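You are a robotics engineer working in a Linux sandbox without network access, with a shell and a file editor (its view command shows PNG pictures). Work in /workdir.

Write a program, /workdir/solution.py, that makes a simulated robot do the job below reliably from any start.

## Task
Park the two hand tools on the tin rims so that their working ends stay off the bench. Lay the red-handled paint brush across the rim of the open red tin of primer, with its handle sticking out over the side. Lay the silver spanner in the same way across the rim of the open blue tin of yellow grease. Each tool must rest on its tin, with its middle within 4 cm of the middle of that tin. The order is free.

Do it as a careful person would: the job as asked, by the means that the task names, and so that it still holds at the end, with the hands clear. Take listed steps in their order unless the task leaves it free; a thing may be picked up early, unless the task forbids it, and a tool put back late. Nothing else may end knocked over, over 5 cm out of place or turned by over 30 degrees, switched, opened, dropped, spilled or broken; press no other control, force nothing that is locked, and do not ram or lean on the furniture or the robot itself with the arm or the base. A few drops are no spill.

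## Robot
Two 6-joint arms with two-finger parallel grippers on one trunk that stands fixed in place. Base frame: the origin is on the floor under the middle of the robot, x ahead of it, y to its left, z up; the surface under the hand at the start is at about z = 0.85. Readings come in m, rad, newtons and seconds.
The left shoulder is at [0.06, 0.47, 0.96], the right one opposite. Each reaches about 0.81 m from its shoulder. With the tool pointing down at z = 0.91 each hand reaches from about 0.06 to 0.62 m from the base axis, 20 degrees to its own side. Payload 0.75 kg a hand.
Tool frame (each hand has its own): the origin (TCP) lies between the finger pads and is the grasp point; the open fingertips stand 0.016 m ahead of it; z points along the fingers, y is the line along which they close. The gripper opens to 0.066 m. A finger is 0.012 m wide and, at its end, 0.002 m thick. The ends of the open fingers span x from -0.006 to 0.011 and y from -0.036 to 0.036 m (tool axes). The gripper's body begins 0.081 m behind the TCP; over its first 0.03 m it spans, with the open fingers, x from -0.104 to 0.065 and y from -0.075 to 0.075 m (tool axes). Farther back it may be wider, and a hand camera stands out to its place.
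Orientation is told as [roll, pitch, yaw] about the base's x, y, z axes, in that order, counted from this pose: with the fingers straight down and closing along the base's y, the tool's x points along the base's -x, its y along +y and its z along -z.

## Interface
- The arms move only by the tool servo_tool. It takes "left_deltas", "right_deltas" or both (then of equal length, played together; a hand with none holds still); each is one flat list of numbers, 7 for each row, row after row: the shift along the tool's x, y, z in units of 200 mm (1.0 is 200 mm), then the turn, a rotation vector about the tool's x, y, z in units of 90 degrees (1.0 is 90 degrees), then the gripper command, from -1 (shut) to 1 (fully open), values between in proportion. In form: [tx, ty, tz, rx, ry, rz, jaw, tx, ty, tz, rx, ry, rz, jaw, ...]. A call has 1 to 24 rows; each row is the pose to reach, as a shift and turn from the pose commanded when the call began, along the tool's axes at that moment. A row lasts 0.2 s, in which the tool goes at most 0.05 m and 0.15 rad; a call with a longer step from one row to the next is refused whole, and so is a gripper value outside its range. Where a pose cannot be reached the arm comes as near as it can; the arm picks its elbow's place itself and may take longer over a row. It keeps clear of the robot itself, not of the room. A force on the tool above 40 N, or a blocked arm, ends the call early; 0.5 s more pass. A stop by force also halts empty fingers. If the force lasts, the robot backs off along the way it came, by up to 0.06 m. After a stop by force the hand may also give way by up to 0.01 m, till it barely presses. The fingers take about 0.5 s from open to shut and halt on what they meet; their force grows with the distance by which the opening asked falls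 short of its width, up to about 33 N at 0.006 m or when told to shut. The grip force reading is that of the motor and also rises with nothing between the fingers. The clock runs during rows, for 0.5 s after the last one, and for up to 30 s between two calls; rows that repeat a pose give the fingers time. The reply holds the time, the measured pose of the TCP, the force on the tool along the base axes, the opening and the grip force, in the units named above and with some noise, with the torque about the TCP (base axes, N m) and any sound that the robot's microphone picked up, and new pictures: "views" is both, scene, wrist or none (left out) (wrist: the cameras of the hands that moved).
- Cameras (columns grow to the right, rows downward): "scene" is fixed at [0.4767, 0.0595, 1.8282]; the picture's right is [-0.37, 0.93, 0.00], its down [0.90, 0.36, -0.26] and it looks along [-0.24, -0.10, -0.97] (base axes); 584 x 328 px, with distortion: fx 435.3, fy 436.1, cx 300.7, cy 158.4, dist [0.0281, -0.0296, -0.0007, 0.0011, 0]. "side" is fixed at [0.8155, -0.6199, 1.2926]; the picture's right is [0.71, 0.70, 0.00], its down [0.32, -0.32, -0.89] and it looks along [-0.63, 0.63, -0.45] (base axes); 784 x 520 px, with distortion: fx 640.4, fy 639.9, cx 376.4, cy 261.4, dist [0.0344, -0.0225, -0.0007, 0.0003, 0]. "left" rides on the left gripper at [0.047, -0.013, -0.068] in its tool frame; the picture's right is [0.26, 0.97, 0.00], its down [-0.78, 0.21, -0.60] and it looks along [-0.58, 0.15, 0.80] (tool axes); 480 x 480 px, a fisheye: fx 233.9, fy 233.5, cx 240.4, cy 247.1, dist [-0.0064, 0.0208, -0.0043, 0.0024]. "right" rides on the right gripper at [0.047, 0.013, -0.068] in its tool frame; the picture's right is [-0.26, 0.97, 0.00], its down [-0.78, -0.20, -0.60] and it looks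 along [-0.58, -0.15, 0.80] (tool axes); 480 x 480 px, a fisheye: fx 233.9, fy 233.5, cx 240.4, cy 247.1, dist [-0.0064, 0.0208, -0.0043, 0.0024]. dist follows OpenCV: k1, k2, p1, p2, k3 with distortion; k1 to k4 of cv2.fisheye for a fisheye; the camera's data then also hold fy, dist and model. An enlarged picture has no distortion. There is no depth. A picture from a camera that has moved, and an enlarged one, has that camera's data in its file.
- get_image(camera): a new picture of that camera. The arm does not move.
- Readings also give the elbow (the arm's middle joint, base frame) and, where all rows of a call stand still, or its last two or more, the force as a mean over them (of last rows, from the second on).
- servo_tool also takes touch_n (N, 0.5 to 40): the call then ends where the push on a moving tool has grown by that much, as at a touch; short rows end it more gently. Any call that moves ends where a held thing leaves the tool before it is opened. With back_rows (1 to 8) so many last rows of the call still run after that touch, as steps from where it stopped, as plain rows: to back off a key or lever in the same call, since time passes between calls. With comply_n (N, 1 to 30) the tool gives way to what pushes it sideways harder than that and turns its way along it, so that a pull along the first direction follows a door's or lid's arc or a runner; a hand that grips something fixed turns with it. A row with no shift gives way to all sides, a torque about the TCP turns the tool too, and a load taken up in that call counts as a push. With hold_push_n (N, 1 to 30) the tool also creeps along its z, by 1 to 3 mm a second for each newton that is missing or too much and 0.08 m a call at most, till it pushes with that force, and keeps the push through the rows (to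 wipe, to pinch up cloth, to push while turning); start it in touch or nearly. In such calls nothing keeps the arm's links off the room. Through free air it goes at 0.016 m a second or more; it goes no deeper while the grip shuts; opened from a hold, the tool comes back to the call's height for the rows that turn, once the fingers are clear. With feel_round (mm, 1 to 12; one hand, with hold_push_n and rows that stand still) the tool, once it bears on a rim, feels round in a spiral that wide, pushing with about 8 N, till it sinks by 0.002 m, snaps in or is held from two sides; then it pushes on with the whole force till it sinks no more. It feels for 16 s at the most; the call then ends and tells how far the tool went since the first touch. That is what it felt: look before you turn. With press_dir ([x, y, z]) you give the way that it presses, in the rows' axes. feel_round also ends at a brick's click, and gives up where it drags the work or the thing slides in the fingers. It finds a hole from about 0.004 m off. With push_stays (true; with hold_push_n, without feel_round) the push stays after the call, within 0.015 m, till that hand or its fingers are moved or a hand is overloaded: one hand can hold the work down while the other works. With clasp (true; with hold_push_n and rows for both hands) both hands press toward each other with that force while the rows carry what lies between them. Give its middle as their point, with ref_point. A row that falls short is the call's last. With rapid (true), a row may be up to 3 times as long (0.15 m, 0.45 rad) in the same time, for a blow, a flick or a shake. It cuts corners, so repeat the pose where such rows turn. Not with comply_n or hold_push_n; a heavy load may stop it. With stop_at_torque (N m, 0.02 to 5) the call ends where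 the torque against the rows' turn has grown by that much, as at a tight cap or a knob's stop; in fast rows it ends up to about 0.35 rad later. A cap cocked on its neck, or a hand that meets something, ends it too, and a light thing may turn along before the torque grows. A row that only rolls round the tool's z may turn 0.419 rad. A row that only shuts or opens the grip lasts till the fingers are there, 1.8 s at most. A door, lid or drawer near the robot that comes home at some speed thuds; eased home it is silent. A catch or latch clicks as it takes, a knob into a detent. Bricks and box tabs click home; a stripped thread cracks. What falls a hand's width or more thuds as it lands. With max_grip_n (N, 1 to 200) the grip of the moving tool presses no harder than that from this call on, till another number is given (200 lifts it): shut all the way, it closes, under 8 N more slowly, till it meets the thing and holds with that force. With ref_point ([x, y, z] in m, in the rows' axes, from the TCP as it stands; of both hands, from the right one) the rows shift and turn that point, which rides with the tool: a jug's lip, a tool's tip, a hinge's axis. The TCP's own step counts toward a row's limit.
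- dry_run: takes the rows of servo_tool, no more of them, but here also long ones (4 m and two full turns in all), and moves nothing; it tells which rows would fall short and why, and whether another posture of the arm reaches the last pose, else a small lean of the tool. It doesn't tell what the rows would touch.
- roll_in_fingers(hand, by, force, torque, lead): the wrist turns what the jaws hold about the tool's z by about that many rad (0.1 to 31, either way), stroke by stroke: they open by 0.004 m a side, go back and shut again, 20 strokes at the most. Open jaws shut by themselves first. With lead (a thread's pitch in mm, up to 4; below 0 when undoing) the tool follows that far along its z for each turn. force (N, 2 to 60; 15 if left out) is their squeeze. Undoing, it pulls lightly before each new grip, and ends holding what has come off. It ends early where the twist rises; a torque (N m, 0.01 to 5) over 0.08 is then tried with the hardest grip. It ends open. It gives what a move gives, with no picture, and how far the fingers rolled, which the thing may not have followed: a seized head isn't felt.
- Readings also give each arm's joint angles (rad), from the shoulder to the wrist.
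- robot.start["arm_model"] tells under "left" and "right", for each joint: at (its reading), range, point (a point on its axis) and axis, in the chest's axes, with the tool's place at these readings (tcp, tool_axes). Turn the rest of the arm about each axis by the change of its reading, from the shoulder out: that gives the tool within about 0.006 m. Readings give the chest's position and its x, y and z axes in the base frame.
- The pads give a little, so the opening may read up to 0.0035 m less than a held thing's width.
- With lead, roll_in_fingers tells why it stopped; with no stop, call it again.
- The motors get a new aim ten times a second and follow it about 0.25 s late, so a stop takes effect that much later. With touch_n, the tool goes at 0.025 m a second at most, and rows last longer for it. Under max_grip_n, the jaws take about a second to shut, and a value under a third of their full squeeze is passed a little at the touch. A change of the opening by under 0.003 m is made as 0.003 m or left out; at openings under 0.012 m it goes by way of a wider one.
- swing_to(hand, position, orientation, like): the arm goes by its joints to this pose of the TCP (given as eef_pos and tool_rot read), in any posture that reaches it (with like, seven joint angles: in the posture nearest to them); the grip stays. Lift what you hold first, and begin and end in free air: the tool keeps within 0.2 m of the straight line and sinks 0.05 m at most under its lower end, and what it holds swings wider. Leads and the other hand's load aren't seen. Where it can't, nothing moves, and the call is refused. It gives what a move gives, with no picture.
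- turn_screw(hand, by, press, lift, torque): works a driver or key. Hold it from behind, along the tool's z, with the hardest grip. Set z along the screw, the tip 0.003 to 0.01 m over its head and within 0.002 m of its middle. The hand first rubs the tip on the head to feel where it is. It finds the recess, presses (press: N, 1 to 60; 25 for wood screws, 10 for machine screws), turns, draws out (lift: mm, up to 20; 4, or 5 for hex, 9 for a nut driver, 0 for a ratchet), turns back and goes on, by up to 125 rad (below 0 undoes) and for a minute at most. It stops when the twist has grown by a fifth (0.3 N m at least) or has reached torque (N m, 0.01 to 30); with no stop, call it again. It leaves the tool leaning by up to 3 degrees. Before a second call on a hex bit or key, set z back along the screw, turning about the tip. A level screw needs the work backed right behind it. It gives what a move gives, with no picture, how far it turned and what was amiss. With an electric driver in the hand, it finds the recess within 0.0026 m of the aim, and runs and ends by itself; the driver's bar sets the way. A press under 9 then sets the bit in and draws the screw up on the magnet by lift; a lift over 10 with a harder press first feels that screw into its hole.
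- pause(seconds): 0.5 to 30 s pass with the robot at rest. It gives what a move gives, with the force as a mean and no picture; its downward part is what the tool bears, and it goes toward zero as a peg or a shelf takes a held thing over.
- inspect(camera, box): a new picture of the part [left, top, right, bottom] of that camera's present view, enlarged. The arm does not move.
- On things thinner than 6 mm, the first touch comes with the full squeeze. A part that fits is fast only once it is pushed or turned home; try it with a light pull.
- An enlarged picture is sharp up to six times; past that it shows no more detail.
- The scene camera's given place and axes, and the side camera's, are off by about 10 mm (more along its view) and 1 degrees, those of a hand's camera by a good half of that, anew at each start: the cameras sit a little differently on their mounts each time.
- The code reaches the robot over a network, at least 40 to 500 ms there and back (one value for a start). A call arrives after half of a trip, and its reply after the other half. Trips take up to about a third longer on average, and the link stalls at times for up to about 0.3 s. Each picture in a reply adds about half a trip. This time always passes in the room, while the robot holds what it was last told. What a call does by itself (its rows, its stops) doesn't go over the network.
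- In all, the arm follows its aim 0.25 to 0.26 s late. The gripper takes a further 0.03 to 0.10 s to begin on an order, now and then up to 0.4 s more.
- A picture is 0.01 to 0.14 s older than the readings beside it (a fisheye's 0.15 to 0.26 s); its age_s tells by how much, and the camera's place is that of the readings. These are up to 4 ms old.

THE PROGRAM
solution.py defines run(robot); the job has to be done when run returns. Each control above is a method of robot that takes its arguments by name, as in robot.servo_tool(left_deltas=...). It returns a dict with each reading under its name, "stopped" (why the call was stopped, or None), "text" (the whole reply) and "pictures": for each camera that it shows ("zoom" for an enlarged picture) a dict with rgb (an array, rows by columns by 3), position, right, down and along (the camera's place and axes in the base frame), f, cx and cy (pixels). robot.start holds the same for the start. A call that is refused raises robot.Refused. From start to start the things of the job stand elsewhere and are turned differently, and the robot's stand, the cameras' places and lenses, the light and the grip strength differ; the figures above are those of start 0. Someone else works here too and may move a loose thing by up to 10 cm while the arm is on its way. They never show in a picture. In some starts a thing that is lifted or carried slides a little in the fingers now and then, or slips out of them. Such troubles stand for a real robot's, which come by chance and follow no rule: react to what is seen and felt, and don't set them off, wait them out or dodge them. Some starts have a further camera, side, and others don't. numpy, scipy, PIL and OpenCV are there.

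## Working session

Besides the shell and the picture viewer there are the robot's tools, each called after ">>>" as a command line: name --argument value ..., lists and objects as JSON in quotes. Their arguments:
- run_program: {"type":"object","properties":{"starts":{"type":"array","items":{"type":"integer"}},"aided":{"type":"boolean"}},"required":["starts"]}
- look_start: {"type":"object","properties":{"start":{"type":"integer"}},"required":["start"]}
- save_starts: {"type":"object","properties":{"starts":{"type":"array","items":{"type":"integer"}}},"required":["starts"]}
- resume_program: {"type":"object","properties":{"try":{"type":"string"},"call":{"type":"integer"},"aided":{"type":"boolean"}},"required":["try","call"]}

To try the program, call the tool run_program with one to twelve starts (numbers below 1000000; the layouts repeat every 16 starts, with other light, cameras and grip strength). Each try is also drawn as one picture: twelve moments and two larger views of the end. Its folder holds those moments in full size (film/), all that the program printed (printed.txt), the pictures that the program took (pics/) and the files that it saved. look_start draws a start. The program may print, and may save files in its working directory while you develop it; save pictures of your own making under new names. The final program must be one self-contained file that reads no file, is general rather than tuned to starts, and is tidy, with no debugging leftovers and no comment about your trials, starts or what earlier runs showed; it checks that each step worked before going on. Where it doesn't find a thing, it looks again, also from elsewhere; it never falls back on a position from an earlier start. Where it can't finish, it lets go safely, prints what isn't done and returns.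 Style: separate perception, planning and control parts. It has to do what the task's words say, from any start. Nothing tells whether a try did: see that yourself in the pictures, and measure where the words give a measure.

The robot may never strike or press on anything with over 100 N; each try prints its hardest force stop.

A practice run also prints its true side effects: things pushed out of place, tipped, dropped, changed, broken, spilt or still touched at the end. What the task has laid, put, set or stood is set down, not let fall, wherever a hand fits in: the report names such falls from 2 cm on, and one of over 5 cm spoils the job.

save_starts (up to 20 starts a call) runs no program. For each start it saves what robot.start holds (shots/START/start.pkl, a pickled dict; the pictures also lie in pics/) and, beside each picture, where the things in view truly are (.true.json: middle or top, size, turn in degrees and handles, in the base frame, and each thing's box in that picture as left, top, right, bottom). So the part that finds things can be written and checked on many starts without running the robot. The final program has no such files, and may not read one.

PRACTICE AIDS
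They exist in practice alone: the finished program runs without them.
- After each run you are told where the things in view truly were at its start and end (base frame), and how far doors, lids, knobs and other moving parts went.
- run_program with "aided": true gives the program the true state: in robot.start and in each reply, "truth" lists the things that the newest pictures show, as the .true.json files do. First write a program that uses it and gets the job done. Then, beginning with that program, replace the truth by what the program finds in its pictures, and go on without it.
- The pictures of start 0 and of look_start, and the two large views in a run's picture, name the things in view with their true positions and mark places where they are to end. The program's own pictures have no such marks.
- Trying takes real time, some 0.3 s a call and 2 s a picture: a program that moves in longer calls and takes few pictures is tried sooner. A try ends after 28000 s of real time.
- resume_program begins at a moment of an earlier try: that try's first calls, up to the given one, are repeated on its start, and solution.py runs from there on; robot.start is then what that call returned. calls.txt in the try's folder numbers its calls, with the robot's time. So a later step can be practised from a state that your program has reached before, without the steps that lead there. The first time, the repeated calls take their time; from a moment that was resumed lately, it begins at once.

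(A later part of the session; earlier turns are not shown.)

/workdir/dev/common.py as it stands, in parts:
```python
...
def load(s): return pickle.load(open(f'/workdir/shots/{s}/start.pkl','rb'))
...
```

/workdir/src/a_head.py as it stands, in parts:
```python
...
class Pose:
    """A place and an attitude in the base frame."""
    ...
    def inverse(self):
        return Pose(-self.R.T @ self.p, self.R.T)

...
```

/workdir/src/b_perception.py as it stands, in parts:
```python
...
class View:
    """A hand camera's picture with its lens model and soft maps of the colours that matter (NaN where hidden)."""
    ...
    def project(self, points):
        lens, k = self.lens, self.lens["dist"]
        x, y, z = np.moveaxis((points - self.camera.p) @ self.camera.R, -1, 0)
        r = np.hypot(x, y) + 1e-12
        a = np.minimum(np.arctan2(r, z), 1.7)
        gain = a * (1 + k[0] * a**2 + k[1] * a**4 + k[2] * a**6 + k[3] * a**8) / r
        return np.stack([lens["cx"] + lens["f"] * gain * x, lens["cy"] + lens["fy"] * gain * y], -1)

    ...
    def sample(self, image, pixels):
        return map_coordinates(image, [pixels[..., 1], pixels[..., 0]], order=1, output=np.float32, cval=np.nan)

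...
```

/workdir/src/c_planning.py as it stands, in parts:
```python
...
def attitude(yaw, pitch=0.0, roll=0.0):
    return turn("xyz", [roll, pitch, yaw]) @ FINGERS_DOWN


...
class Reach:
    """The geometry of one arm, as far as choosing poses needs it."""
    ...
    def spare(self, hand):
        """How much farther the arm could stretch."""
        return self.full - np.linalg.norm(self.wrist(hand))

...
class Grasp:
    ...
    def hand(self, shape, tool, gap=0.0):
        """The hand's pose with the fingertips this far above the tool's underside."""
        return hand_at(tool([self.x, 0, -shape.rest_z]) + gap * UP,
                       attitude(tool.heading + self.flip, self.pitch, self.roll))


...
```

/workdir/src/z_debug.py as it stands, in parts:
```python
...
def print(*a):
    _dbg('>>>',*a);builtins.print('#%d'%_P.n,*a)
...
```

>>> run_program --starts '[3,4,5,7,8,10,11,12,13,14]' --aided true

```text
start 3: the program ran to its end; ended at 176 s after 122 calls; force stops 0; side effects: none; picture: runs/007_start3/film.png
truly, at the start (base frame, m): paint brush middle [0.325, 0.101, 0.858], turned -33.0 degrees; open primer tin middle [0.323, 0.273, 0.87], turned 90.0 degrees; seventeen millimetre spanner middle [0.32, -0.392, 0.854], turned 112.0 degrees; open grease tin middle [0.316, -0.168, 0.87], turned 18.0 degrees; bare stop plate middle [0.525, 0.133, 0.854], turned -88.0 degrees; sanding block middle [0.345, 0.413, 0.865], turned -98.0 degrees; spatter shield middle [0.485, -0.32, 0.851], turned -87.0 degrees; bronze slide plate middle [0.525, -0.127, 0.854], turned -92.0 degrees; oversprayed earth plate middle [0.525, 0.413, 0.852], turned -94.0 degrees
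truly, at the end (base frame, m): paint brush middle [0.334, 0.275, 0.898], turned -16.0 degrees; open primer tin middle [0.323, 0.273, 0.87], turned 90.0 degrees; seventeen millimetre spanner middle [0.318, -0.167, 0.892], turned 143.0 degrees; open grease tin middle [0.316, -0.168, 0.87], turned 18.0 degrees; sanding block middle [0.345, 0.413, 0.865], turned -98.0 degrees; job card middle [0.425, -0.58, 0.851], turned -86.0 degrees; spatter shield middle [0.485, -0.32, 0.851], turned -87.0 degrees; oversprayed earth plate middle [0.525, 0.413, 0.852], turned -94.0 degrees; wire brush middle [0.345, 0.72, 0.87], turned -86.0 degrees; rusty foot plate middle [0.525, 0.673, 0.854], turned -87.0 degrees; job card middle [0.425, -0.75, 0.851], turned -93.0 degrees; bare stop plate middle [0.525, 0.133, 0.854], turned -88.0 degrees
truly, parts that move: screws drawer slides from 0 (shut) to 464 (open) mm: 0 at the start, 0 to 0 on the way, 0 at the end; bolts drawer slides from 0 (shut) to 464 (open) mm: 0 at the start, 0 to 0 on the way, 0 at the end
#122 The paint brush rests on the primer tin, 6 mm from its middle.
#122 The spanner rests on the grease tin, 2 mm from its middle.

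start 4: the program ran to its end; ended at 328 s after 201 calls; force stops 0; side effects: none; picture: runs/007_start4/film.png
truly, at the start (base frame, m): paint brush middle [0.303, 0.176, 0.858], turned 0.0 degrees; open primer tin middle [0.259, 0.344, 0.87], turned -99.0 degrees; seventeen millimetre spanner middle [0.268, -0.208, 0.854], turned -121.0 degrees; open grease tin middle [0.252, 0.013, 0.87], turned 27.0 degrees; bronze slide plate middle [0.475, -0.044, 0.854], turned -92.0 degrees; bare stop plate middle [0.475, 0.216, 0.854], turned -88.0 degrees; sanding block middle [0.295, 0.496, 0.865], turned -98.0 degrees; spatter shield middle [0.435, -0.32, 0.851], turned -87.0 degrees; oversprayed earth plate middle [0.475, 0.496, 0.852], turned -94.0 degrees; grease pad middle [0.69, -0.08, 0.866]
truly, at the end (base frame, m): paint brush middle [0.267, 0.348, 0.898], turned 8.0 degrees; open primer tin middle [0.259, 0.344, 0.87], turned -99.0 degrees; seventeen millimetre spanner middle [0.25, 0.015, 0.892], turned -112.0 degrees; open grease tin middle [0.252, 0.013, 0.87], turned 27.0 degrees; sanding block middle [0.295, 0.496, 0.865], turned -98.0 degrees; spatter shield middle [0.435, -0.32, 0.851], turned -87.0 degrees; job card middle [0.375, -0.58, 0.851], turned -86.0 degrees; oversprayed earth plate middle [0.475, 0.496, 0.852], turned -94.0 degrees; wire brush middle [0.295, 0.72, 0.87], turned -86.0 degrees; bare stop plate middle [0.475, 0.216, 0.854], turned -88.0 degrees; job card middle [0.375, -0.75, 0.851], turned -93.0 degrees
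truly, parts that move: anti-spatter spray trigger turns from 0 (shut) to 20 (open) degrees: -0 at the start, -0 to -0 on the way, -0 at the end; screws drawer slides from 0 (shut) to 464 (open) mm: 0 at the start, 0 to 0 on the way, 0 at the end
#29 Setback: the paint brush slipped out of the fingers.
#44 Setback: the spanner has moved.
#77 Setback: the paint brush slipped out of the fingers.
#201 The paint brush rests on the primer tin, 4 mm from its middle.
#201 The spanner rests on the grease tin, 2 mm from its middle.

start 5: the program ran to its end; ended at 216 s after 138 calls; force stops 0; side effects: none; picture: runs/007_start5/film.png
truly, at the start (base frame, m): paint brush middle [0.353, 0.091, 0.858], turned 0.0 degrees; open primer tin middle [0.374, 0.211, 0.87], turned 157.0 degrees; seventeen millimetre spanner middle [0.336, -0.353, 0.854], turned -80.0 degrees; open grease tin middle [0.311, -0.06, 0.87], turned -66.0 degrees; spatter shield middle [0.485, -0.32, 0.851], turned -87.0 degrees; bare stop plate middle [0.525, 0.131, 0.854], turned -88.0 degrees; bronze slide plate middle [0.525, -0.129, 0.854], turned -92.0 degrees; sanding block middle [0.345, 0.411, 0.865], turned -98.0 degrees; oversprayed earth plate middle [0.525, 0.411, 0.852], turned -94.0 degrees; job card middle [0.425, -0.58, 0.851], turned -86.0 degrees; anti-spatter spray trigger middle [0.785, -0.284, 1.075], turned to -0.0 degrees (shut 0.0, open 20.0)
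truly, at the end (base frame, m): paint brush middle [0.382, 0.214, 0.898], turned 9.0 degrees; open primer tin middle [0.374, 0.211, 0.87], turned 157.0 degrees; seventeen millimetre spanner middle [0.312, -0.055, 0.892], turned -47.0 degrees; open grease tin middle [0.311, -0.06, 0.87], turned -66.0 degrees; sanding block middle [0.345, 0.411, 0.865], turned -98.0 degrees; job card middle [0.425, -0.58, 0.851], turned -86.0 degrees; spatter shield middle [0.485, -0.32, 0.851], turned -87.0 degrees; oversprayed earth plate middle [0.525, 0.411, 0.852], turned -94.0 degrees; wire brush middle [0.345, 0.72, 0.87], turned -86.0 degrees; rusty foot plate middle [0.525, 0.671, 0.854], turned -87.0 degrees; job card middle [0.425, -0.75, 0.851], turned -93.0 degrees; bare stop plate middle [0.525, 0.131, 0.854], turned -88.0 degrees
truly, parts that move: anti-spatter spray trigger turns from 0 (shut) to 20 (open) degrees: -0 at the start, -0 to -0 on the way, -0 at the end; screws drawer slides from 0 (shut) to 464 (open) mm: 0 at the start, 0 to 0 on the way, 0 at the end; bolts drawer slides from 0 (shut) to 464 (open) mm: 0 at the start, 0 to 0 on the way, 0 at the end
#138 The paint brush rests on the primer tin, 4 mm from its middle.
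#138 The spanner rests on the grease tin, 3 mm from its middle.

start 7: the program ran to its end; ended at 437 s after 237 calls; force stops 0; side effects: none; picture: runs/007_start7/film.png
truly, at the start (base frame, m): paint brush middle [0.339, 0.189, 0.858], turned 2.0 degrees; open primer tin middle [0.309, 0.302, 0.87], turned -170.0 degrees; seventeen millimetre spanner middle [0.427, -0.219, 0.854], turned 1.0 degrees; open grease tin middle [0.295, 0.051, 0.87], turned 3.0 degrees; bronze slide plate middle [0.56, -0.08, 0.854], turned -92.0 degrees; spatter shield middle [0.485, -0.32, 0.851], turned -87.0 degrees; bare stop plate middle [0.56, 0.18, 0.854], turned -88.0 degrees; sanding block middle [0.38, 0.46, 0.865], turned -98.0 degrees; grease pad middle [0.74, -0.08, 0.866]
truly, at the end (base frame, m): paint brush middle [0.319, 0.303, 0.898], turned 7.0 degrees; open primer tin middle [0.309, 0.302, 0.87], turned -170.0 degrees; seventeen millimetre spanner middle [0.294, 0.054, 0.892], turned 28.0 degrees; open grease tin middle [0.295, 0.051, 0.87], turned 3.0 degrees; sanding block middle [0.38, 0.46, 0.865], turned -98.0 degrees; job card middle [0.425, -0.58, 0.851], turned -86.0 degrees; spatter shield middle [0.485, -0.321, 0.851], turned -87.0 degrees; wire brush middle [0.345, 0.72, 0.87], turned -86.0 degrees; oversprayed earth plate middle [0.56, 0.46, 0.852], turned -94.0 degrees; bare stop plate middle [0.56, 0.18, 0.854], turned -88.0 degrees; job card middle [0.425, -0.75, 0.851], turned -93.0 degrees
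truly, parts that move: anti-spatter spray trigger turns from 0 (shut) to 20 (open) degrees: -0 at the start, -0 to -0 on the way, -0 at the end; screws drawer slides from 0 (shut) to 464 (open) mm: 0 at the start, 0 to 0 on the way, 0 at the end; bolts drawer slides from 0 (shut) to 464 (open) mm: 0 at the start, 0 to 0 on the way, 0 at the end
#83 Setback: the spanner slipped out of the fingers.
#237 The paint brush rests on the primer tin, 6 mm from its middle.
#237 Not done: the spanner is not seen resting on the grease tin.

start 8: the program ran to its end; ended at 187 s after 122 calls; force stops 0; side effects: none; picture: runs/007_start8/film.png
truly, at the start (base frame, m): paint brush middle [0.338, 0.178, 0.858], turned -141.0 degrees; open primer tin middle [0.362, 0.342, 0.87], turned 9.0 degrees; seventeen millimetre spanner middle [0.342, -0.273, 0.854], turned -106.0 degrees; open grease tin middle [0.308, -0.07, 0.87], turned -15.0 degrees; bare stop plate middle [0.525, 0.197, 0.854], turned -88.0 degrees; bronze slide plate middle [0.525, -0.063, 0.854], turned -92.0 degrees; spatter shield middle [0.485, -0.27, 0.851], turned -87.0 degrees; sanding block middle [0.345, 0.477, 0.865], turned -98.0 degrees; oversprayed earth plate middle [0.525, 0.477, 0.852], turned -94.0 degrees; grease pad middle [0.74, -0.03, 0.866]
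truly, at the end (base frame, m): paint brush middle [0.353, 0.331, 0.898], turned -135.0 degrees; open primer tin middle [0.362, 0.342, 0.87], turned 9.0 degrees; seventeen millimetre spanner middle [0.307, -0.07, 0.892], turned -90.0 degrees; open grease tin middle [0.308, -0.07, 0.87], turned -15.0 degrees; sanding block middle [0.345, 0.477, 0.865], turned -98.0 degrees; job card middle [0.425, -0.53, 0.851], turned -86.0 degrees; oversprayed earth plate middle [0.525, 0.477, 0.852], turned -94.0 degrees; spatter shield middle [0.485, -0.27, 0.851], turned -87.0 degrees; wire brush middle [0.345, 0.77, 0.87], turned -86.0 degrees; job card middle [0.425, -0.7, 0.851], turned -93.0 degrees; bare stop plate middle [0.525, 0.197, 0.854], turned -88.0 degrees
truly, parts that move: screws drawer slides from 0 (shut) to 464 (open) mm: 0 at the start, 0 to 0 on the way, 0 at the end; bolts drawer slides from 0 (shut) to 464 (open) mm: 0 at the start, 0 to 0 on the way, 0 at the end
#122 The paint brush rests on the primer tin, 11 mm from its middle.
#122 The spanner rests on the grease tin, 0 mm from its middle.

start 10: the program ran to its end; ended at 409 s after 185 calls; force stops 0; side effects: none; picture: runs/007_start10/film.png
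truly, at the start (base frame, m): paint brush middle [0.303, 0.124, 0.858], turned 0.0 degrees; open primer tin middle [0.261, 0.267, 0.87], turned 26.0 degrees; seventeen millimetre spanner middle [0.259, -0.301, 0.854], turned 98.0 degrees; open grease tin middle [0.245, 0.018, 0.87], turned 87.0 degrees; bare stop plate middle [0.475, 0.164, 0.854], turned -88.0 degrees; bronze slide plate middle [0.475, -0.096, 0.854], turned -92.0 degrees; sanding block middle [0.295, 0.444, 0.865], turned -98.0 degrees; oversprayed earth plate middle [0.475, 0.444, 0.852], turned -94.0 degrees; spatter shield middle [0.435, -0.37, 0.851], turned -87.0 degrees; grease pad middle [0.69, -0.13, 0.866]
truly, at the end (base frame, m): paint brush middle [0.271, 0.269, 0.898], turned 10.0 degrees; open primer tin middle [0.261, 0.267, 0.87], turned 26.0 degrees; seventeen millimetre spanner middle [0.243, 0.019, 0.892], turned 134.0 degrees; open grease tin middle [0.245, 0.018, 0.87], turned 87.0 degrees; sanding block middle [0.295, 0.444, 0.865], turned -98.0 degrees; spatter shield middle [0.435, -0.37, 0.851], turned -87.0 degrees; oversprayed earth plate middle [0.475, 0.444, 0.852], turned -94.0 degrees; wire brush middle [0.295, 0.67, 0.87], turned -86.0 degrees; job card middle [0.375, -0.63, 0.851], turned -86.0 degrees; bare stop plate middle [0.475, 0.164, 0.854], turned -88.0 degrees; rusty foot plate middle [0.475, 0.704, 0.854], turned -87.0 degrees; anti-spatter spray trigger middle [0.735, -0.333, 1.075], turned to -0.0 degrees (shut 0.0, open 20.0)
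truly, parts that move: anti-spatter spray trigger turns from 0 (shut) to 20 (open) degrees: -0 at the start, -0 to -0 on the way, -0 at the end; screws drawer slides from 0 (shut) to 464 (open) mm: 0 at the start, 0 to 0 on the way, 0 at the end
#185 The paint brush rests on the primer tin, 9 mm from its middle.
#185 The spanner rests on the grease tin, 9 mm from its middle.

start 11: the program ran to its end; ended at 186 s after 126 calls; force stops 0; side effects: none; picture: runs/007_start11/film.png
truly, at the start (base frame, m): paint brush middle [0.279, 0.097, 0.858], turned 27.0 degrees; open primer tin middle [0.276, 0.256, 0.87], turned -156.0 degrees; seventeen millimetre spanner middle [0.231, -0.341, 0.854], turned -97.0 degrees; open grease tin middle [0.324, -0.103, 0.87], turned 75.0 degrees; bare stop plate middle [0.475, 0.172, 0.854], turned -88.0 degrees; spatter shield middle [0.435, -0.27, 0.851], turned -87.0 degrees; bronze slide plate middle [0.475, -0.088, 0.854], turned -92.0 degrees; sanding block middle [0.295, 0.452, 0.865], turned -98.0 degrees; oversprayed earth plate middle [0.475, 0.452, 0.852], turned -94.0 degrees; grease pad middle [0.69, -0.03, 0.866]; job card middle [0.375, -0.53, 0.851], turned -86.0 degrees; anti-spatter spray trigger middle [0.735, -0.233, 1.075], turned to -0.0 degrees (shut 0.0, open 20.0)
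truly, at the end (base frame, m): paint brush middle [0.283, 0.265, 0.898], turned 43.0 degrees; open primer tin middle [0.276, 0.256, 0.87], turned -156.0 degrees; seventeen millimetre spanner middle [0.324, -0.105, 0.892], turned -83.0 degrees; open grease tin middle [0.324, -0.103, 0.87], turned 75.0 degrees; sanding block middle [0.295, 0.452, 0.865], turned -98.0 degrees; job card middle [0.375, -0.53, 0.851], turned -86.0 degrees; oversprayed earth plate middle [0.475, 0.452, 0.852], turned -94.0 degrees; spatter shield middle [0.435, -0.27, 0.851], turned -87.0 degrees; job card middle [0.375, -0.7, 0.851], turned -93.0 degrees; wire brush middle [0.295, 0.77, 0.87], turned -86.0 degrees; bare stop plate middle [0.475, 0.172, 0.854], turned -88.0 degrees; rusty foot plate middle [0.475, 0.712, 0.854], turned -87.0 degrees
truly, parts that move: anti-spatter spray trigger turns from 0 (shut) to 20 (open) degrees: -0 at the start, -0 to -0 on the way, -0 at the end; screws drawer slides from 0 (shut) to 464 (open) mm: 0 at the start, 0 to 0 on the way, 0 at the end; bolts drawer slides from 0 (shut) to 464 (open) mm: 0 at the start, 0 to 0 on the way, 0 at the end
#12 Setback: the paint brush has moved.
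#126 The paint brush rests on the primer tin, 7 mm from its middle.
#126 The spanner rests on the grease tin, 1 mm from its middle.

start 12: the program ran to its end; ended at 195 s after 119 calls; force stops 0; side effects: none; picture: runs/007_start12/film.png
truly, at the start (base frame, m): paint brush middle [0.272, 0.078, 0.858], turned 91.0 degrees; open primer tin middle [0.322, 0.266, 0.87], turned -81.0 degrees; seventeen millimetre spanner middle [0.281, -0.213, 0.854], turned -89.0 degrees; open grease tin middle [0.392, -0.068, 0.87], turned 14.0 degrees; bare stop plate middle [0.525, 0.123, 0.854], turned -88.0 degrees; sanding block middle [0.345, 0.403, 0.865], turned -98.0 degrees; bronze slide plate middle [0.525, -0.137, 0.854], turned -92.0 degrees; oversprayed earth plate middle [0.525, 0.403, 0.852], turned -94.0 degrees; spatter shield middle [0.485, -0.32, 0.851], turned -87.0 degrees
truly, at the end (base frame, m): paint brush middle [0.317, 0.274, 0.898], turned 111.0 degrees; open primer tin middle [0.322, 0.266, 0.87], turned -81.0 degrees; seventeen millimetre spanner middle [0.39, -0.065, 0.892], turned -92.0 degrees; open grease tin middle [0.392, -0.068, 0.87], turned 14.0 degrees; sanding block middle [0.345, 0.403, 0.865], turned -98.0 degrees; job card middle [0.425, -0.58, 0.851], turned -86.0 degrees; spatter shield middle [0.485, -0.32, 0.851], turned -87.0 degrees; oversprayed earth plate middle [0.525, 0.403, 0.852], turned -94.0 degrees; wire brush middle [0.345, 0.72, 0.87], turned -86.0 degrees; rusty foot plate middle [0.525, 0.663, 0.854], turned -87.0 degrees; job card middle [0.425, -0.75, 0.851], turned -93.0 degrees; bronze slide plate middle [0.525, -0.137, 0.854], turned -92.0 degrees
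truly, parts that move: screws drawer slides from 0 (shut) to 464 (open) mm: 0 at the start, 0 to 0 on the way, 0 at the end
#12 Setback: the paint brush has moved.
#119 The paint brush rests on the primer tin, 8 mm from its middle.
#119 The spanner rests on the grease tin, 4 mm from its middle.

start 13: the program ran to its end; ended at 162 s after 119 calls; force stops 0; side effects: none; picture: runs/007_start13/film.png
truly, at the start (base frame, m): paint brush middle [0.335, 0.15, 0.858], turned 158.0 degrees; open primer tin middle [0.37, 0.294, 0.87], turned -90.0 degrees; seventeen millimetre spanner middle [0.375, -0.29, 0.854], turned 79.0 degrees; open grease tin middle [0.319, 0.001, 0.87], turned 157.0 degrees; bronze slide plate middle [0.525, -0.111, 0.854], turned -92.0 degrees; bare stop plate middle [0.525, 0.149, 0.854], turned -88.0 degrees; sanding block middle [0.345, 0.429, 0.865], turned -98.0 degrees; spatter shield middle [0.485, -0.32, 0.851], turned -87.0 degrees; oversprayed earth plate middle [0.525, 0.429, 0.852], turned -94.0 degrees
truly, at the end (base frame, m): paint brush middle [0.361, 0.292, 0.898], turned -179.0 degrees; open primer tin middle [0.37, 0.294, 0.87], turned -90.0 degrees; seventeen millimetre spanner middle [0.32, -0.001, 0.892], turned 103.0 degrees; open grease tin middle [0.319, 0.001, 0.87], turned 157.0 degrees; sanding block middle [0.345, 0.429, 0.865], turned -98.0 degrees; job card middle [0.425, -0.58, 0.851], turned -86.0 degrees; spatter shield middle [0.485, -0.32, 0.851], turned -87.0 degrees; oversprayed earth plate middle [0.525, 0.429, 0.852], turned -94.0 degrees; wire brush middle [0.345, 0.72, 0.87], turned -86.0 degrees; rusty foot plate middle [0.525, 0.689, 0.854], turned -87.0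 degrees; bare stop plate middle [0.525, 0.149, 0.854], turned -88.0 degrees; job card middle [0.425, -0.75, 0.851], turned -93.0 degrees
truly, parts that move: screws drawer slides from 0 (shut) to 464 (open) mm: 0 at the start, 0 to 0 on the way, 0 at the end; anti-spatter spray trigger turns from 0 (shut) to 20 (open) degrees: -0 at the start, -0 to -0 on the way, -0 at the end
#119 The paint brush rests on the primer tin, 7 mm from its middle.
#119 The spanner rests on the grease tin, 5 mm from its middle.

start 14: the program ran to its end; ended at 194 s after 120 calls; force stops 0; side effects: none; picture: runs/007_start14/film.png
truly, at the start (base frame, m): paint brush middle [0.33, 0.222, 0.858], turned -151.0 degrees; open primer tin middle [0.37, 0.366, 0.87], turned -90.0 degrees; seventeen millimetre spanner middle [0.331, -0.17, 0.854], turned -123.0 degrees; open grease tin middle [0.301, 0.067, 0.87], turned -171.0 degrees; bronze slide plate middle [0.525, -0.039, 0.854], turned -92.0 degrees; bare stop plate middle [0.525, 0.221, 0.854], turned -88.0 degrees; sanding block middle [0.345, 0.501, 0.865], turned -98.0 degrees; oversprayed earth plate middle [0.525, 0.501, 0.852], turned -94.0 degrees; spatter shield middle [0.485, -0.32, 0.851], turned -87.0 degrees; wire brush middle [0.345, 0.72, 0.87], turned -86.0 degrees; grease pad middle [0.74, -0.08, 0.866]
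truly, at the end (base frame, m): paint brush middle [0.367, 0.364, 0.898], turned -138.0 degrees; open primer tin middle [0.371, 0.369, 0.87], turned -89.0 degrees; seventeen millimetre spanner middle [0.3, 0.065, 0.892], turned -119.0 degrees; open grease tin middle [0.301, 0.067, 0.87], turned -171.0 degrees; sanding block middle [0.345, 0.501, 0.865], turned -98.0 degrees; job card middle [0.425, -0.58, 0.851], turned -86.0 degrees; spatter shield middle [0.485, -0.32, 0.851], turned -87.0 degrees; oversprayed earth plate middle [0.525, 0.501, 0.852], turned -94.0 degrees; wire brush middle [0.345, 0.72, 0.87], turned -86.0 degrees; bare stop plate middle [0.525, 0.221, 0.854], turned -88.0 degrees; job card middle [0.425, -0.75, 0.851], turned -93.0 degrees
truly, parts that move: screws drawer slides from 0 (shut) to 464 (open) mm: 0 at the start, 0 to 0 on the way, 0 at the end
#12 Setback: the paint brush has moved.
#120 The paint brush rests on the primer tin, 6 mm from its middle.
#120 The spanner rests on the grease tin, 2 mm from its middle.
```

```bash
cd /workdir && for s in 7 10; do echo == $s; grep -E '^--|loc|>>>|plan_g' runs/007_start$s/dbg.txt | grep -vE 'feel_down|mer tin|t brush' | cut -c1-125; done
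```

```text
== 7
-- survey
   003_left loc ase tin: p [280  47 895] h1 sl-1.5 s0.98 v0.93 | true [295  51 870] y3 t0 
   003_left loc spanner: p [ 413 -229  855] h6 sl-0.2 s0.94 v0.57 | true [ 427 -219  854] y1 t0 1.6s
   004_right loc ase tin: p [287  46 888] h1 sl-0.3 s1.00 v0.52 | true [295  51 870] y3 t0 
   004_right loc spanner: p [ 430 -218  850] h2 sl0.2 s0.99 v1.00 | true [ 427 -219  854] y1 t0 1.6s
-- line_up
    plan_grasp left x-30 open43 flip0 pitch0 roll0 0.1s
    plan_grasp left x-30 open43 flip0 pitch0 roll0 0.0s
-- reach_down
-- take
-- bring_over_tin
-- lower_onto_tin
-- -> True
-- release
-- survey
   060_left loc ase tin: p [280  47 895] h-0 sl-1.6 s1.00 v1.00 | true [295  51 870] y3 t0 
   060_left loc spanner: p [ 412 -229  855] h5 sl-0.4 s0.93 v0.60 | true [ 427 -219  854] y1 t0 
   061_right loc ase tin: p [287  47 887] h13 sl-0.6 s0.98 v0.54 | true [295  51 870] y3 t0 
   061_right loc spanner: p [ 430 -218  849] h2 sl0.2 s0.99 v1.00 | true [ 427 -219  854] y1 t0 
-- line_up
    plan_grasp right x3 open35 flip0 pitch-12 roll0 0.1s
    plan_grasp right x3 open35 flip0 pitch-12 roll0 0.1s
-- reach_down
-- take
-- bring_over_tin
>>> Setback: the spanner slipped out of the fingers.
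-- survey
   089_left loc ase tin: p [280  47 895] h-1 sl-1.4 s0.98 v1.00 | true [295  51 870] y3 t0 
   089_left loc spanner: p [ 408 -232  857] h6 sl0.1 s0.94 v0.56 | true [ 424 -223  855] y0 t5 
   090_right loc ase tin: p [288  47 887] h5 sl-0.9 s0.62 v0.53 | true [295  51 870] y3 t0 
   090_right loc spanner: p [ 426 -222  851] h2 sl0.2 s0.98 v1.00 | true [ 424 -223  855] y0 t5 
-- line_up
    plan_grasp right x3 open35 flip0 pitch-12 roll0 0.1s
    plan_grasp right x-15 open35 flip0 pitch-12 roll0 0.1s
-- reach_down
-- take
-- bring_over_tin
-- lower_onto_tin
-- -> True
-- release
-- survey
   146_left loc ase tin: p [280  46 894] h-1 sl-1.4 s0.91 v1.00 | true [295  51 870] y3 t0 
   146_left loc spanner: p [291  34 865] h32 sl1.2 s0.95 v0.74 | true [294  54 892] y28 t0 1.7s
   147_right loc ase tin: p [287  48 885] h-2 sl-0.5 s0.88 v0.52 | true [295  51 870] y3 t0 
   147_right loc spanner: p [305  66 882] h39 sl-14.1 s0.88 v0.58 | true [294  54 892] y28 t0 1.5s
-- line_up
    plan_grasp left x36 open35 flip180 pitch-22 roll0 0.2s
    plan_grasp left x36 open35 flip180 pitch0 roll0 0.2s
    plan_grasp left x36 open35 flip180 pitch-22 roll0 0.2s
    plan_grasp left x36 open35 flip180 pitch-12 roll0 0.2s
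-- survey
   157_left loc ase tin: p [281  46 894] h1 sl-1.3 s0.93 v0.94 | true [295  51 870] y3 t0 
   157_left loc spanner: p [292  35 865] h32 sl1.3 s0.97 v0.73 | true [294  54 892] y28 t0 1.7s
   158_right loc ase tin: p [287  48 885] h-1 sl-0.4 s0.88 v0.52 | true [295  51 870] y3 t0 
   158_right loc spanner: p [305  66 882] h39 sl-14.1 s0.89 v0.58 | true [294  54 892] y28 t0 
-- line_up
    plan_grasp left x36 open35 flip180 pitch-22 roll0 0.2s
    plan_grasp left x36 open35 flip180 pitch0 roll0 0.2s
    plan_grasp left x36 open35 flip180 pitch-12 roll0 0.2s
    plan_grasp left x36 open35 flip180 pitch-22 roll0 0.2s
-- survey
   168_left loc ase tin: p [281  47 895] h-1 sl-1.3 s0.93 v0.90 | true [295  51 870] y3 t0 
   168_left loc spanner: p [291  35 865] h32 sl1.3 s0.97 v0.72 | true [294  54 892] y28 t0 1.8s
   169_right loc ase tin: p [287  48 885] h1 sl-0.3 s0.88 v0.54 | true [295  51 870] y3 t0 
   169_right loc spanner: p [304  65 883] h39 sl-14.0 s0.91 v0.60 | true [294  54 892] y28 t0 1.7s
-- line_up
    plan_grasp left x36 open35 flip180 pitch-22 roll0 0.2s
    plan_grasp left x36 open35 flip180 pitch0 roll0 0.2s
    plan_grasp left x36 open35 flip180 pitch-12 roll0 0.2s
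    plan_grasp left x36 open35 flip180 pitch-22 roll0 0.2s
-- survey
   179_left loc ase tin: p [281  46 894] h1 sl-1.3 s0.90 v0.95 | true [295  51 870] y3 t0 
   179_left loc spanner: p [291  35 865] h32 sl1.2 s0.96 v0.73 | true [294  54 892] y28 t0 1.8s
   180_right loc ase tin: p [287  48 885] h-2 sl-0.5 s0.88 v0.53 | true [295  51 870] y3 t0 
   180_right loc spanner: p [304  66 883] h39 sl-14.0 s0.90 v0.60 | true [294  54 892] y28 t0 1.7s
-- line_up
    plan_grasp left x36 open35 flip180 pitch-22 roll0 0.2s
    plan_grasp left x36 open35 flip180 pitch0 roll0 0.2s
    plan_grasp left x36 open35 flip180 pitch-12 roll0 0.2s
    plan_grasp left x36 open35 flip180 pitch-22 roll0 0.2s
-- survey
   190_left loc ase tin: p [281  46 894] h-0 sl-1.2 s0.90 v0.93 | true [295  51 870] y3 t0 
   190_left loc spanner: p [292  34 864] h32 sl1.2 s0.97 v0.72 | true [294  54 892] y28 t0 1.8s
   191_right loc ase tin: p [287  48 885] h-2 sl-0.4 s0.86 v0.53 | true [295  51 870] y3 t0 
   191_right loc spanner: p [305  66 883] h40 sl-14.1 s0.88 v0.59 | true [294  54 892] y28 t0 1.5s
-- line_up
    plan_grasp left x36 open35 flip180 pitch-22 roll0 0.2s
    plan_grasp left x36 open35 flip180 pitch0 roll0 0.2s
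    plan_grasp left x36 open35 flip180 pitch-22 roll0 0.2s
    plan_grasp left x36 open35 flip180 pitch0 roll0 0.2s
-- survey
   201_left loc ase tin: p [281  46 894] h-1 sl-1.2 s0.89 v1.00 | true [295  51 870] y3 t0 
   201_left loc spanner: p [291  35 865] h32 sl1.1 s0.96 v0.73 | true [294  54 892] y28 t0 1.8s
   202_right loc ase tin: p [287  48 885] h-1 sl-0.4 s0.87 v0.55 | true [295  51 870] y3 t0 
   202_right loc spanner: p [304  66 883] h39 sl-14.1 s0.91 v0.61 | true [294  54 892] y28 t0 1.6s
-- line_up
    plan_grasp left x36 open35 flip180 pitch-22 roll0 0.2s
    plan_grasp left x36 open35 flip180 pitch0 roll0 0.2s
    plan_grasp left x36 open35 flip180 pitch-12 roll0 0.2s
    plan_grasp left x36 open35 flip180 pitch-22 roll0 0.2s
-- survey
   212_left loc ase tin: p [281  46 895] h-3 sl-1.2 s0.94 v0.88 | true [295  51 870] y3 t0 
   212_left loc spanner: p [292  34 864] h32 sl1.3 s0.97 v0.72 | true [294  54 892] y28 t0 1.7s
   213_right loc ase tin: p [287  47 886] h-1 sl-0.2 s0.88 v0.54 | true [295  51 870] y3 t0 
   213_right loc spanner: p [304  65 883] h39 sl-14.0 s0.92 v0.60 | true [294  54 892] y28 t0 
-- line_up
    plan_grasp left x36 open35 flip180 pitch-22 roll0 0.2s
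    plan_grasp left x36 open35 flip180 pitch0 roll0 0.2s
    plan_grasp left x36 open35 flip180 pitch-12 roll0 0.2s
    plan_grasp left x36 open35 flip180 pitch-22 roll0 0.2s
-- survey
   223_left loc ase tin: p [281  47 895] h-1 sl-1.4 s0.90 v0.92 | true [295  51 870] y3 t0 
   223_left loc spanner: p [292  34 864] h32 sl1.2 s0.97 v0.72 | true [294  54 892] y28 t0 1.6s
   224_right loc ase tin: p [287  48 885] h-3 sl-0.4 s0.86 v0.54 | true [295  51 870] y3 t0 
   224_right loc spanner: p [305  66 882] h40 sl-14.0 s0.90 v0.60 | true [294  54 892] y28 t0 1.6s
-- line_up
    plan_grasp left x36 open35 flip180 pitch-22 roll0 0.2s
    plan_grasp left x36 open35 flip180 pitch0 roll0 0.2s
    plan_grasp left x36 open35 flip180 pitch-12 roll0 0.2s
    plan_grasp left x36 open35 flip180 pitch-22 roll0 0.2s
-- survey
   234_left loc ase tin: p [281  46 894] h-1 sl-1.2 s0.90 v0.93 | true [295  51 870] y3 t0 
   234_left loc spanner: p [292  35 865] h32 sl1.3 s0.97 v0.72 | true [294  54 892] y28 t0 1.8s
   235_right loc ase tin: p [287  47 886] h-3 sl-0.2 s0.88 v0.53 | true [295  51 870] y3 t0 
   235_right loc spanner: p [304  64 884] h39 sl-14.1 s0.89 v0.57 | true [294  54 892] y28 t0 1.6s
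>>> Not done: the spanner is not seen resting on the grease tin.
== 10
-- survey
   003_left loc ase tin: none | true [245  18 870] y87 t0 
   003_left loc spanner: none | true [ 259 -301  854] y98 t0 1.6s
   004_right loc ase tin: none | true [245  18 870] y87 t0 
   004_right loc spanner: p [ 254 -294  849] h95 sl0.3 s0.98 v1.00 | true [ 259 -301  854] y98 t0 1.6s
   007_left loc ase tin: none | true [245  18 870] y87 t0 
   007_left loc spanner: none | true [ 259 -301  854] y98 t0 1.7s
   008_right loc ase tin: none | true [245  18 870] y87 t0 
   008_right loc spanner: p [ 264 -294  853] h95 sl0.7 s0.99 v0.67 | true [ 259 -301  854] y98 t0 1.6s
   011_left loc ase tin: p [235  37 888] h-4 sl-2.8 s0.99 v0.65 | true [245  18 870] y87 t0 
   011_left loc spanner: p [ 242 -276  845] h97 sl3.1 s0.91 v0.92 | true [ 259 -301  854] y98 t0 1.6s
   012_right loc ase tin: p [249  26 894] h1 sl-1.7 s0.96 v0.95 | true [245  18 870] y87 t0 
   012_right loc spanner: none | true [ 259 -301  854] y98 t0 1.6s
-- line_up
    plan_grasp left x-30 open43 flip0 pitch0 roll0 0.1s
    plan_grasp left x-30 open43 flip0 pitch0 roll0 0.0s
-- reach_down
-- take
-- bring_over_tin
-- lower_onto_tin
-- -> True
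-- release
-- survey
   066_left loc ase tin: none | true [245  18 870] y87 t0 
   066_left loc spanner: none | true [ 259 -301  854] y98 t0 
   067_right loc ase tin: none | true [245  18 870] y87 t0 
   067_right loc spanner: p [ 254 -294  849] h95 sl0.4 s0.99 v1.00 | true [ 259 -301  854] y98 t0 
   070_left loc ase tin: none | true [245  18 870] y87 t0 
   070_left loc spanner: none | true [ 259 -301  854] y98 t0 
   071_right loc ase tin: none | true [245  18 870] y87 t0 
   071_right loc spanner: p [ 264 -294  852] h95 sl0.8 s0.98 v0.66 | true [ 259 -301  854] y98 t0 
   074_left loc ase tin: p [235  37 888] h-6 sl-2.8 s1.00 v0.65 | true [245  18 870] y87 t0 
   074_left loc spanner: p [ 242 -276  845] h97 sl3.1 s0.88 v0.91 | true [ 259 -301  854] y98 t0 
   075_right loc ase tin: p [249  26 894] h-1 sl-1.8 s0.97 v0.88 | true [245  18 870] y87 t0 
   075_right loc spanner: none | true [ 259 -301  854] y98 t0 
-- line_up
    plan_grasp right x3 open35 flip0 pitch0 roll0 0.1s
    plan_grasp right x3 open35 flip0 pitch0 roll0 0.1s
-- reach_down
-- take
-- bring_over_tin
-- lower_onto_tin
-- -> True
-- release
-- survey
   129_left loc ase tin: none | true [245  18 870] y87 t0 
   129_left loc spanner: none | true [243  19 892] y134 t0 
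   130_right loc ase tin: none | true [245  18 870] y87 t0 
   130_right loc spanner: p [262  42 871] h129 sl-0.7 s0.95 v0.52 | true [243  19 892] y134 t0 
   133_left loc ase tin: none | true [245  18 870] y87 t0 
   133_left loc spanner: none | true [243  19 892] y134 t0 
   134_right loc ase tin: none | true [245  18 870] y87 t0 
   134_right loc spanner: none | true [243  19 892] y134 t0 
   137_left loc ase tin: p [235  37 887] h-2 sl-2.7 s0.90 v0.65 | true [245  18 870] y87 t0 
   137_left loc spanner: p [239  36 897] h129 sl12.2 s0.97 v0.66 | true [243  19 892] y134 t0 1.9s
   138_right loc ase tin: p [249  27 893] h1 sl-0.7 s0.85 v0.93 | true [245  18 870] y87 t0 
   138_right loc spanner: p [250  29 889] h129 sl-2.5 s0.95 v0.84 | true [243  19 892] y134 t0 1.9s
-- line_up
    plan_grasp left x3 open35 flip180 pitch0 roll0 0.1s
    plan_grasp left x3 open35 flip180 pitch0 roll0 0.1s
-- survey
   144_left loc ase tin: none | true [245  18 870] y87 t0 
   144_left loc spanner: none | true [243  19 892] y134 t0 
   145_right loc ase tin: none | true [245  18 870] y87 t0 
   145_right loc spanner: p [262  44 869] h129 sl-0.7 s0.95 v0.52 | true [243  19 892] y134 t0 
   148_left loc ase tin: none | true [245  18 870] y87 t0 
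   148_left loc spanner: none | true [243  19 892] y134 t0 1.5s
   149_right loc ase tin: none | true [245  18 870] y87 t0 
   149_right loc spanner: none | true [243  19 892] y134 t0 
   152_left loc ase tin: p [235  37 887] h-4 sl-2.9 s0.92 v0.65 | true [245  18 870] y87 t0 
   152_left loc spanner: p [239  36 896] h129 sl12.1 s0.96 v0.66 | true [243  19 892] y134 t0 1.8s
   153_right loc ase tin: p [249  27 894] h1 sl-0.7 s0.86 v0.95 | true [245  18 870] y87 t0 
   153_right loc spanner: p [247  26 899] h130 sl0.9 s0.96 v0.79 | true [243  19 892] y134 t0 1.8s
-- line_up
    plan_grasp left x3 open35 flip180 pitch0 roll0 0.1s
    plan_grasp left x3 open35 flip180 pitch0 roll0 0.1s
-- survey
   159_left loc ase tin: none | true [245  18 870] y87 t0 
   159_left loc spanner: none | true [243  19 892] y134 t0 
   160_right loc ase tin: none | true [245  18 870] y87 t0 
   160_right loc spanner: p [262  44 869] h129 sl-0.6 s0.95 v0.52 | true [243  19 892] y134 t0 
   163_left loc ase tin: none | true [245  18 870] y87 t0 
   163_left loc spanner: none | true [243  19 892] y134 t0 
   164_right loc ase tin: none | true [245  18 870] y87 t0 
   164_right loc spanner: none | true [243  19 892] y134 t0 
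   167_left loc ase tin: p [235  37 888] h-2 sl-2.8 s0.90 v0.66 | true [245  18 870] y87 t0 
   167_left loc spanner: p [239  37 897] h129 sl12.1 s0.95 v0.67 | true [243  19 892] y134 t0 1.8s
   168_right loc ase tin: p [249  27 893] h-0 sl-0.6 s0.87 v1.00 | true [245  18 870] y87 t0 
   168_right loc spanner: p [250  29 890] h129 sl-2.4 s0.90 v0.86 | true [243  19 892] y134 t0 1.9s
-- line_up
    plan_grasp left x3 open35 flip180 pitch0 roll0 0.1s
    plan_grasp left x3 open35 flip180 pitch0 roll0 0.1s
-- survey
   174_left loc ase tin: none | true [245  18 870] y87 t0 
   174_left loc spanner: none | true [243  19 892] y134 t0 
   175_right loc ase tin: none | true [245  18 870] y87 t0 
   175_right loc spanner: p [262  43 869] h129 sl-0.6 s0.95 v0.53 | true [243  19 892] y134 t0 
   178_left loc ase tin: none | true [245  18 870] y87 t0 
   178_left loc spanner: none | true [243  19 892] y134 t0 1.6s
   179_right loc ase tin: none | true [245  18 870] y87 t0 
   179_right loc spanner: none | true [243  19 892] y134 t0 1.6s
   182_left loc ase tin: p [235  37 888] h-2 sl-2.8 s0.90 v0.66 | true [245  18 870] y87 t0 
   182_left loc spanner: p [231  29 873] h135 sl-0.9 s0.97 v0.66 | true [243  19 892] y134 t0 1.9s
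   183_right loc ase tin: p [249  27 893] h1 sl-0.7 s0.84 v0.93 | true [245  18 870] y87 t0 
   183_right loc spanner: p [250  29 890] h129 sl-2.6 s0.96 v0.83 | true [243  19 892] y134 t0 1.8s
>>> The spanner rests on the grease tin, 9 mm from its middle.
```

```bash
cd /workdir && cat > dev/t_look.py <<'E'
import sys; sys.path.insert(0,'/workdir/dev')
from replay import *
d=load(0);V={};M={};RE={}
for side in('left','right'):
    R,t=hand(d,side);H=Pose(t,R);V[side]=View(d['pictures'][side],H,.066);M[side]=H.inverse()@V[side].camera
    RE[side]=Reach(d['arm_model'][side],np.array(d['chest position']))
    V[side].seen=cv2.erode(V[side].seen,np.ones((25,25),np.uint8),borderValue=0)
C=np.array([[x,y,.87] for x in np.arange(.22,.461,.04) for y in np.arange(-.50,.42,.04)])
ring=np.array([[np.cos(a),np.sin(a),0] for a in np.arange(0,6.28,.4)]+[[0,0,0]])*.11
def cover(x,y,z,yaw,pitch,roll):
    best=np.zeros(len(C));sp=[]
    for side,o in(('left',1),('right',-1)):
        H=Pose(np.array([x,o*y,z]),attitude(o*yaw,pitch,o*roll));v=V[side];v.camera=H@M[side];sp.append(RE[side].spare(H))
        best=np.maximum(best,np.nan_to_num(v.sample(v.seen,v.project(C[:,None]+ring))).mean(1))
    return best,min(sp)
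out=[]
for a in product((.24,.28,.32,.36,.4),(.16,.2,.24,.28),(1.10,1.15,1.2),(-.6,-.3,0,.3),(0,-.13,-.26,-.4),(-.3,-.15,0,.15)):
    b,sp=cover(*a)
    if sp>.03: out.append((b.mean(),np.percentile(b,5),sp,a))
for o in sorted(out,reverse=True)[:14]: print(np.round(o[:3],3).tolist(),o[3])
print([ (np.round(o[:3],3).tolist(),o[3]) for o in sorted(out,reverse=True) if o[3][2]<1.16][:6])
b,sp=cover(.3,.24,1.15,0,-.26,0);print(b.mean(),np.percentile(b,5),sp)
E
python3 dev/t_look.py
cat > solution.py <<'E'
import numpy as np
def run(robot):
    def go(d,n):
        rows=[]
        for i in range(1,n+1): rows+=[*(np.array(d)*i/n/0.2),0,0,0,1]
        r=robot.servo_tool(left_deltas=[float(x) for x in rows+rows[-7:]])
        print(d,np.round(r['left_eef_pos'],3),r['left_tool_rot'],r['stopped'],'|',[l for l in r['text'].split('\n') if ':' not in l[:22] or 'short' in l])
    print(robot.start['left_eef_pos'])
    go([-.35,0,0],10);go([0,0,0],1);go([.35,0,0],10)
    go([.25,-.14,0],10);go([0,0,0],1);go([-.25,.14,0],10)
E
```

```text
[0.966, 0.799, 0.157] (0.24, 0.28, 1.2, -0.3, -0.4, -0.3)
[0.966, 0.824, 0.145] (0.24, 0.24, 1.2, -0.3, -0.4, -0.3)
[0.964, 0.799, 0.131] (0.24, 0.2, 1.2, -0.3, -0.4, -0.3)
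[0.958, 0.765, 0.113] (0.24, 0.16, 1.2, -0.3, -0.4, -0.3)
[0.949, 0.765, 0.114] (0.28, 0.24, 1.2, -0.3, -0.26, -0.3)
[0.947, 0.765, 0.125] (0.28, 0.28, 1.2, -0.3, -0.26, -0.3)
[0.946, 0.765, 0.1] (0.28, 0.2, 1.2, -0.3, -0.26, -0.3)
[0.94, 0.647, 0.133] (0.28, 0.28, 1.2, -0.6, -0.4, -0.15)
[0.94, 0.706, 0.13] (0.24, 0.24, 1.2, 0, -0.26, -0.3)
[0.939, 0.765, 0.118] (0.24, 0.24, 1.2, 0, -0.13, -0.3)
[0.939, 0.765, 0.143] (0.24, 0.28, 1.2, 0, -0.26, -0.3)
[0.938, 0.706, 0.14] (0.24, 0.28, 1.2, -0.3, -0.26, -0.3)
[0.938, 0.765, 0.082] (0.28, 0.16, 1.2, -0.3, -0.26, -0.3)
[0.937, 0.706, 0.066] (0.32, 0.2, 1.2, -0.3, -0.13, -0.3)
[([0.92, 0.706, 0.203], (0.24, 0.28, 1.15, -0.3, -0.4, -0.3)), ([0.92, 0.706, 0.19], (0.24, 0.24, 1.15, -0.3, -0.4, -0.3)), ([0.914, 0.706, 0.174], (0.24, 0.2, 1.15, -0.3, -0.4, -0.3)), ([0.903, 0.706, 0.155], (0.24, 0.16, 1.15, -0.3, -0.4, -0.3)), ([0.897, 0.647, 0.176], (0.28, 0.24, 1.15, -0.3, -0.4, -0.3)), ([0.897, 0.532, 0.139], (0.36, 0.28, 1.15, -0.6, -0.4, -0.3))]
0.8100134274974373 0.5183501243591309 0.12057238417564059
```

>>> run_program --starts '[0]' --aided true

```text
start 0: the program ran to its end; ended at 13 s after 6 calls; force stops 0; side effects: paint brush lies in primer tin, not on its rim; ring spanner lies in grease tin, not on its rim; picture: runs/008_start0/film.png
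truly, at the start (base frame, m): paint brush middle [0.403, 0.089, 0.858], turned 0.0 degrees; open primer tin middle [0.384, 0.25, 0.87], turned 62.0 degrees; seventeen millimetre spanner middle [0.389, -0.269, 0.854], turned -137.0 degrees; open grease tin middle [0.355, -0.046, 0.87], turned 121.0 degrees; bronze slide plate middle [0.575, -0.131, 0.854], turned -92.0 degrees; spatter shield middle [0.535, -0.32, 0.851], turned -87.0 degrees; sanding block middle [0.395, 0.409, 0.865], turned -98.0 degrees; bare stop plate middle [0.575, 0.129, 0.854], turned -88.0 degrees; oversprayed earth plate middle [0.575, 0.409, 0.852], turned -94.0 degrees
truly, at the end (base frame, m): paint brush middle [0.403, 0.089, 0.858], turned 0.0 degrees; open primer tin middle [0.384, 0.25, 0.87], turned 62.0 degrees; seventeen millimetre spanner middle [0.389, -0.269, 0.854], turned -137.0 degrees; open grease tin middle [0.355, -0.046, 0.87], turned 121.0 degrees; bronze slide plate middle [0.575, -0.131, 0.854], turned -92.0 degrees; spatter shield middle [0.535, -0.32, 0.851], turned -87.0 degrees; sanding block middle [0.395, 0.409, 0.865], turned -98.0 degrees; bare stop plate middle [0.575, 0.129, 0.854], turned -88.0 degrees
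[0.3144, 0.1631, 1.078]
[-0.35, 0, 0] [0.471 0.163 1.074] [0.016, 0.017, 0.0] None | ['left hand out of reach, approached as far as the arm can: row 5 (row 5: the arm is stretched; short by 0.018 m and 0.0 rad)', "left joints allow a turn about the tool's z of: [3.665, -2.269]"]
[0, 0, 0] [0.472 0.162 1.077] [0.007, 0.007, 0.0] None | ["left joints allow a turn about the tool's z of: [3.665, -2.269]"]
[0.35, 0, 0] [0.123 0.162 1.075] [0.027, 0.002, 0.0] None | ["left joints allow a turn about the tool's z of: [4.363, -1.571]"]
[0.25, -0.14, 0] [-0.118  0.032  1.078] [0.012, -0.011, 0.0] None | ["left hand out of reach, approached as far as the arm can: row 10 (row 10: the arm would meet the robot's body; short by 0.013 m and 0.0 rad)", "left joints allow a turn about the tool's z of: [0.524, 0.0]"]
[0, 0, 0] [-0.118  0.032  1.078] [0.011, -0.011, 0.0] None | ["left joints allow a turn about the tool's z of: [0.524, 0.0]"]
[-0.25, 0.14, 0] [0.132 0.169 1.078] [0.024, 0.0, 0.0] None | ["left joints allow a turn about the tool's z of: [4.363, -1.571]"]
```

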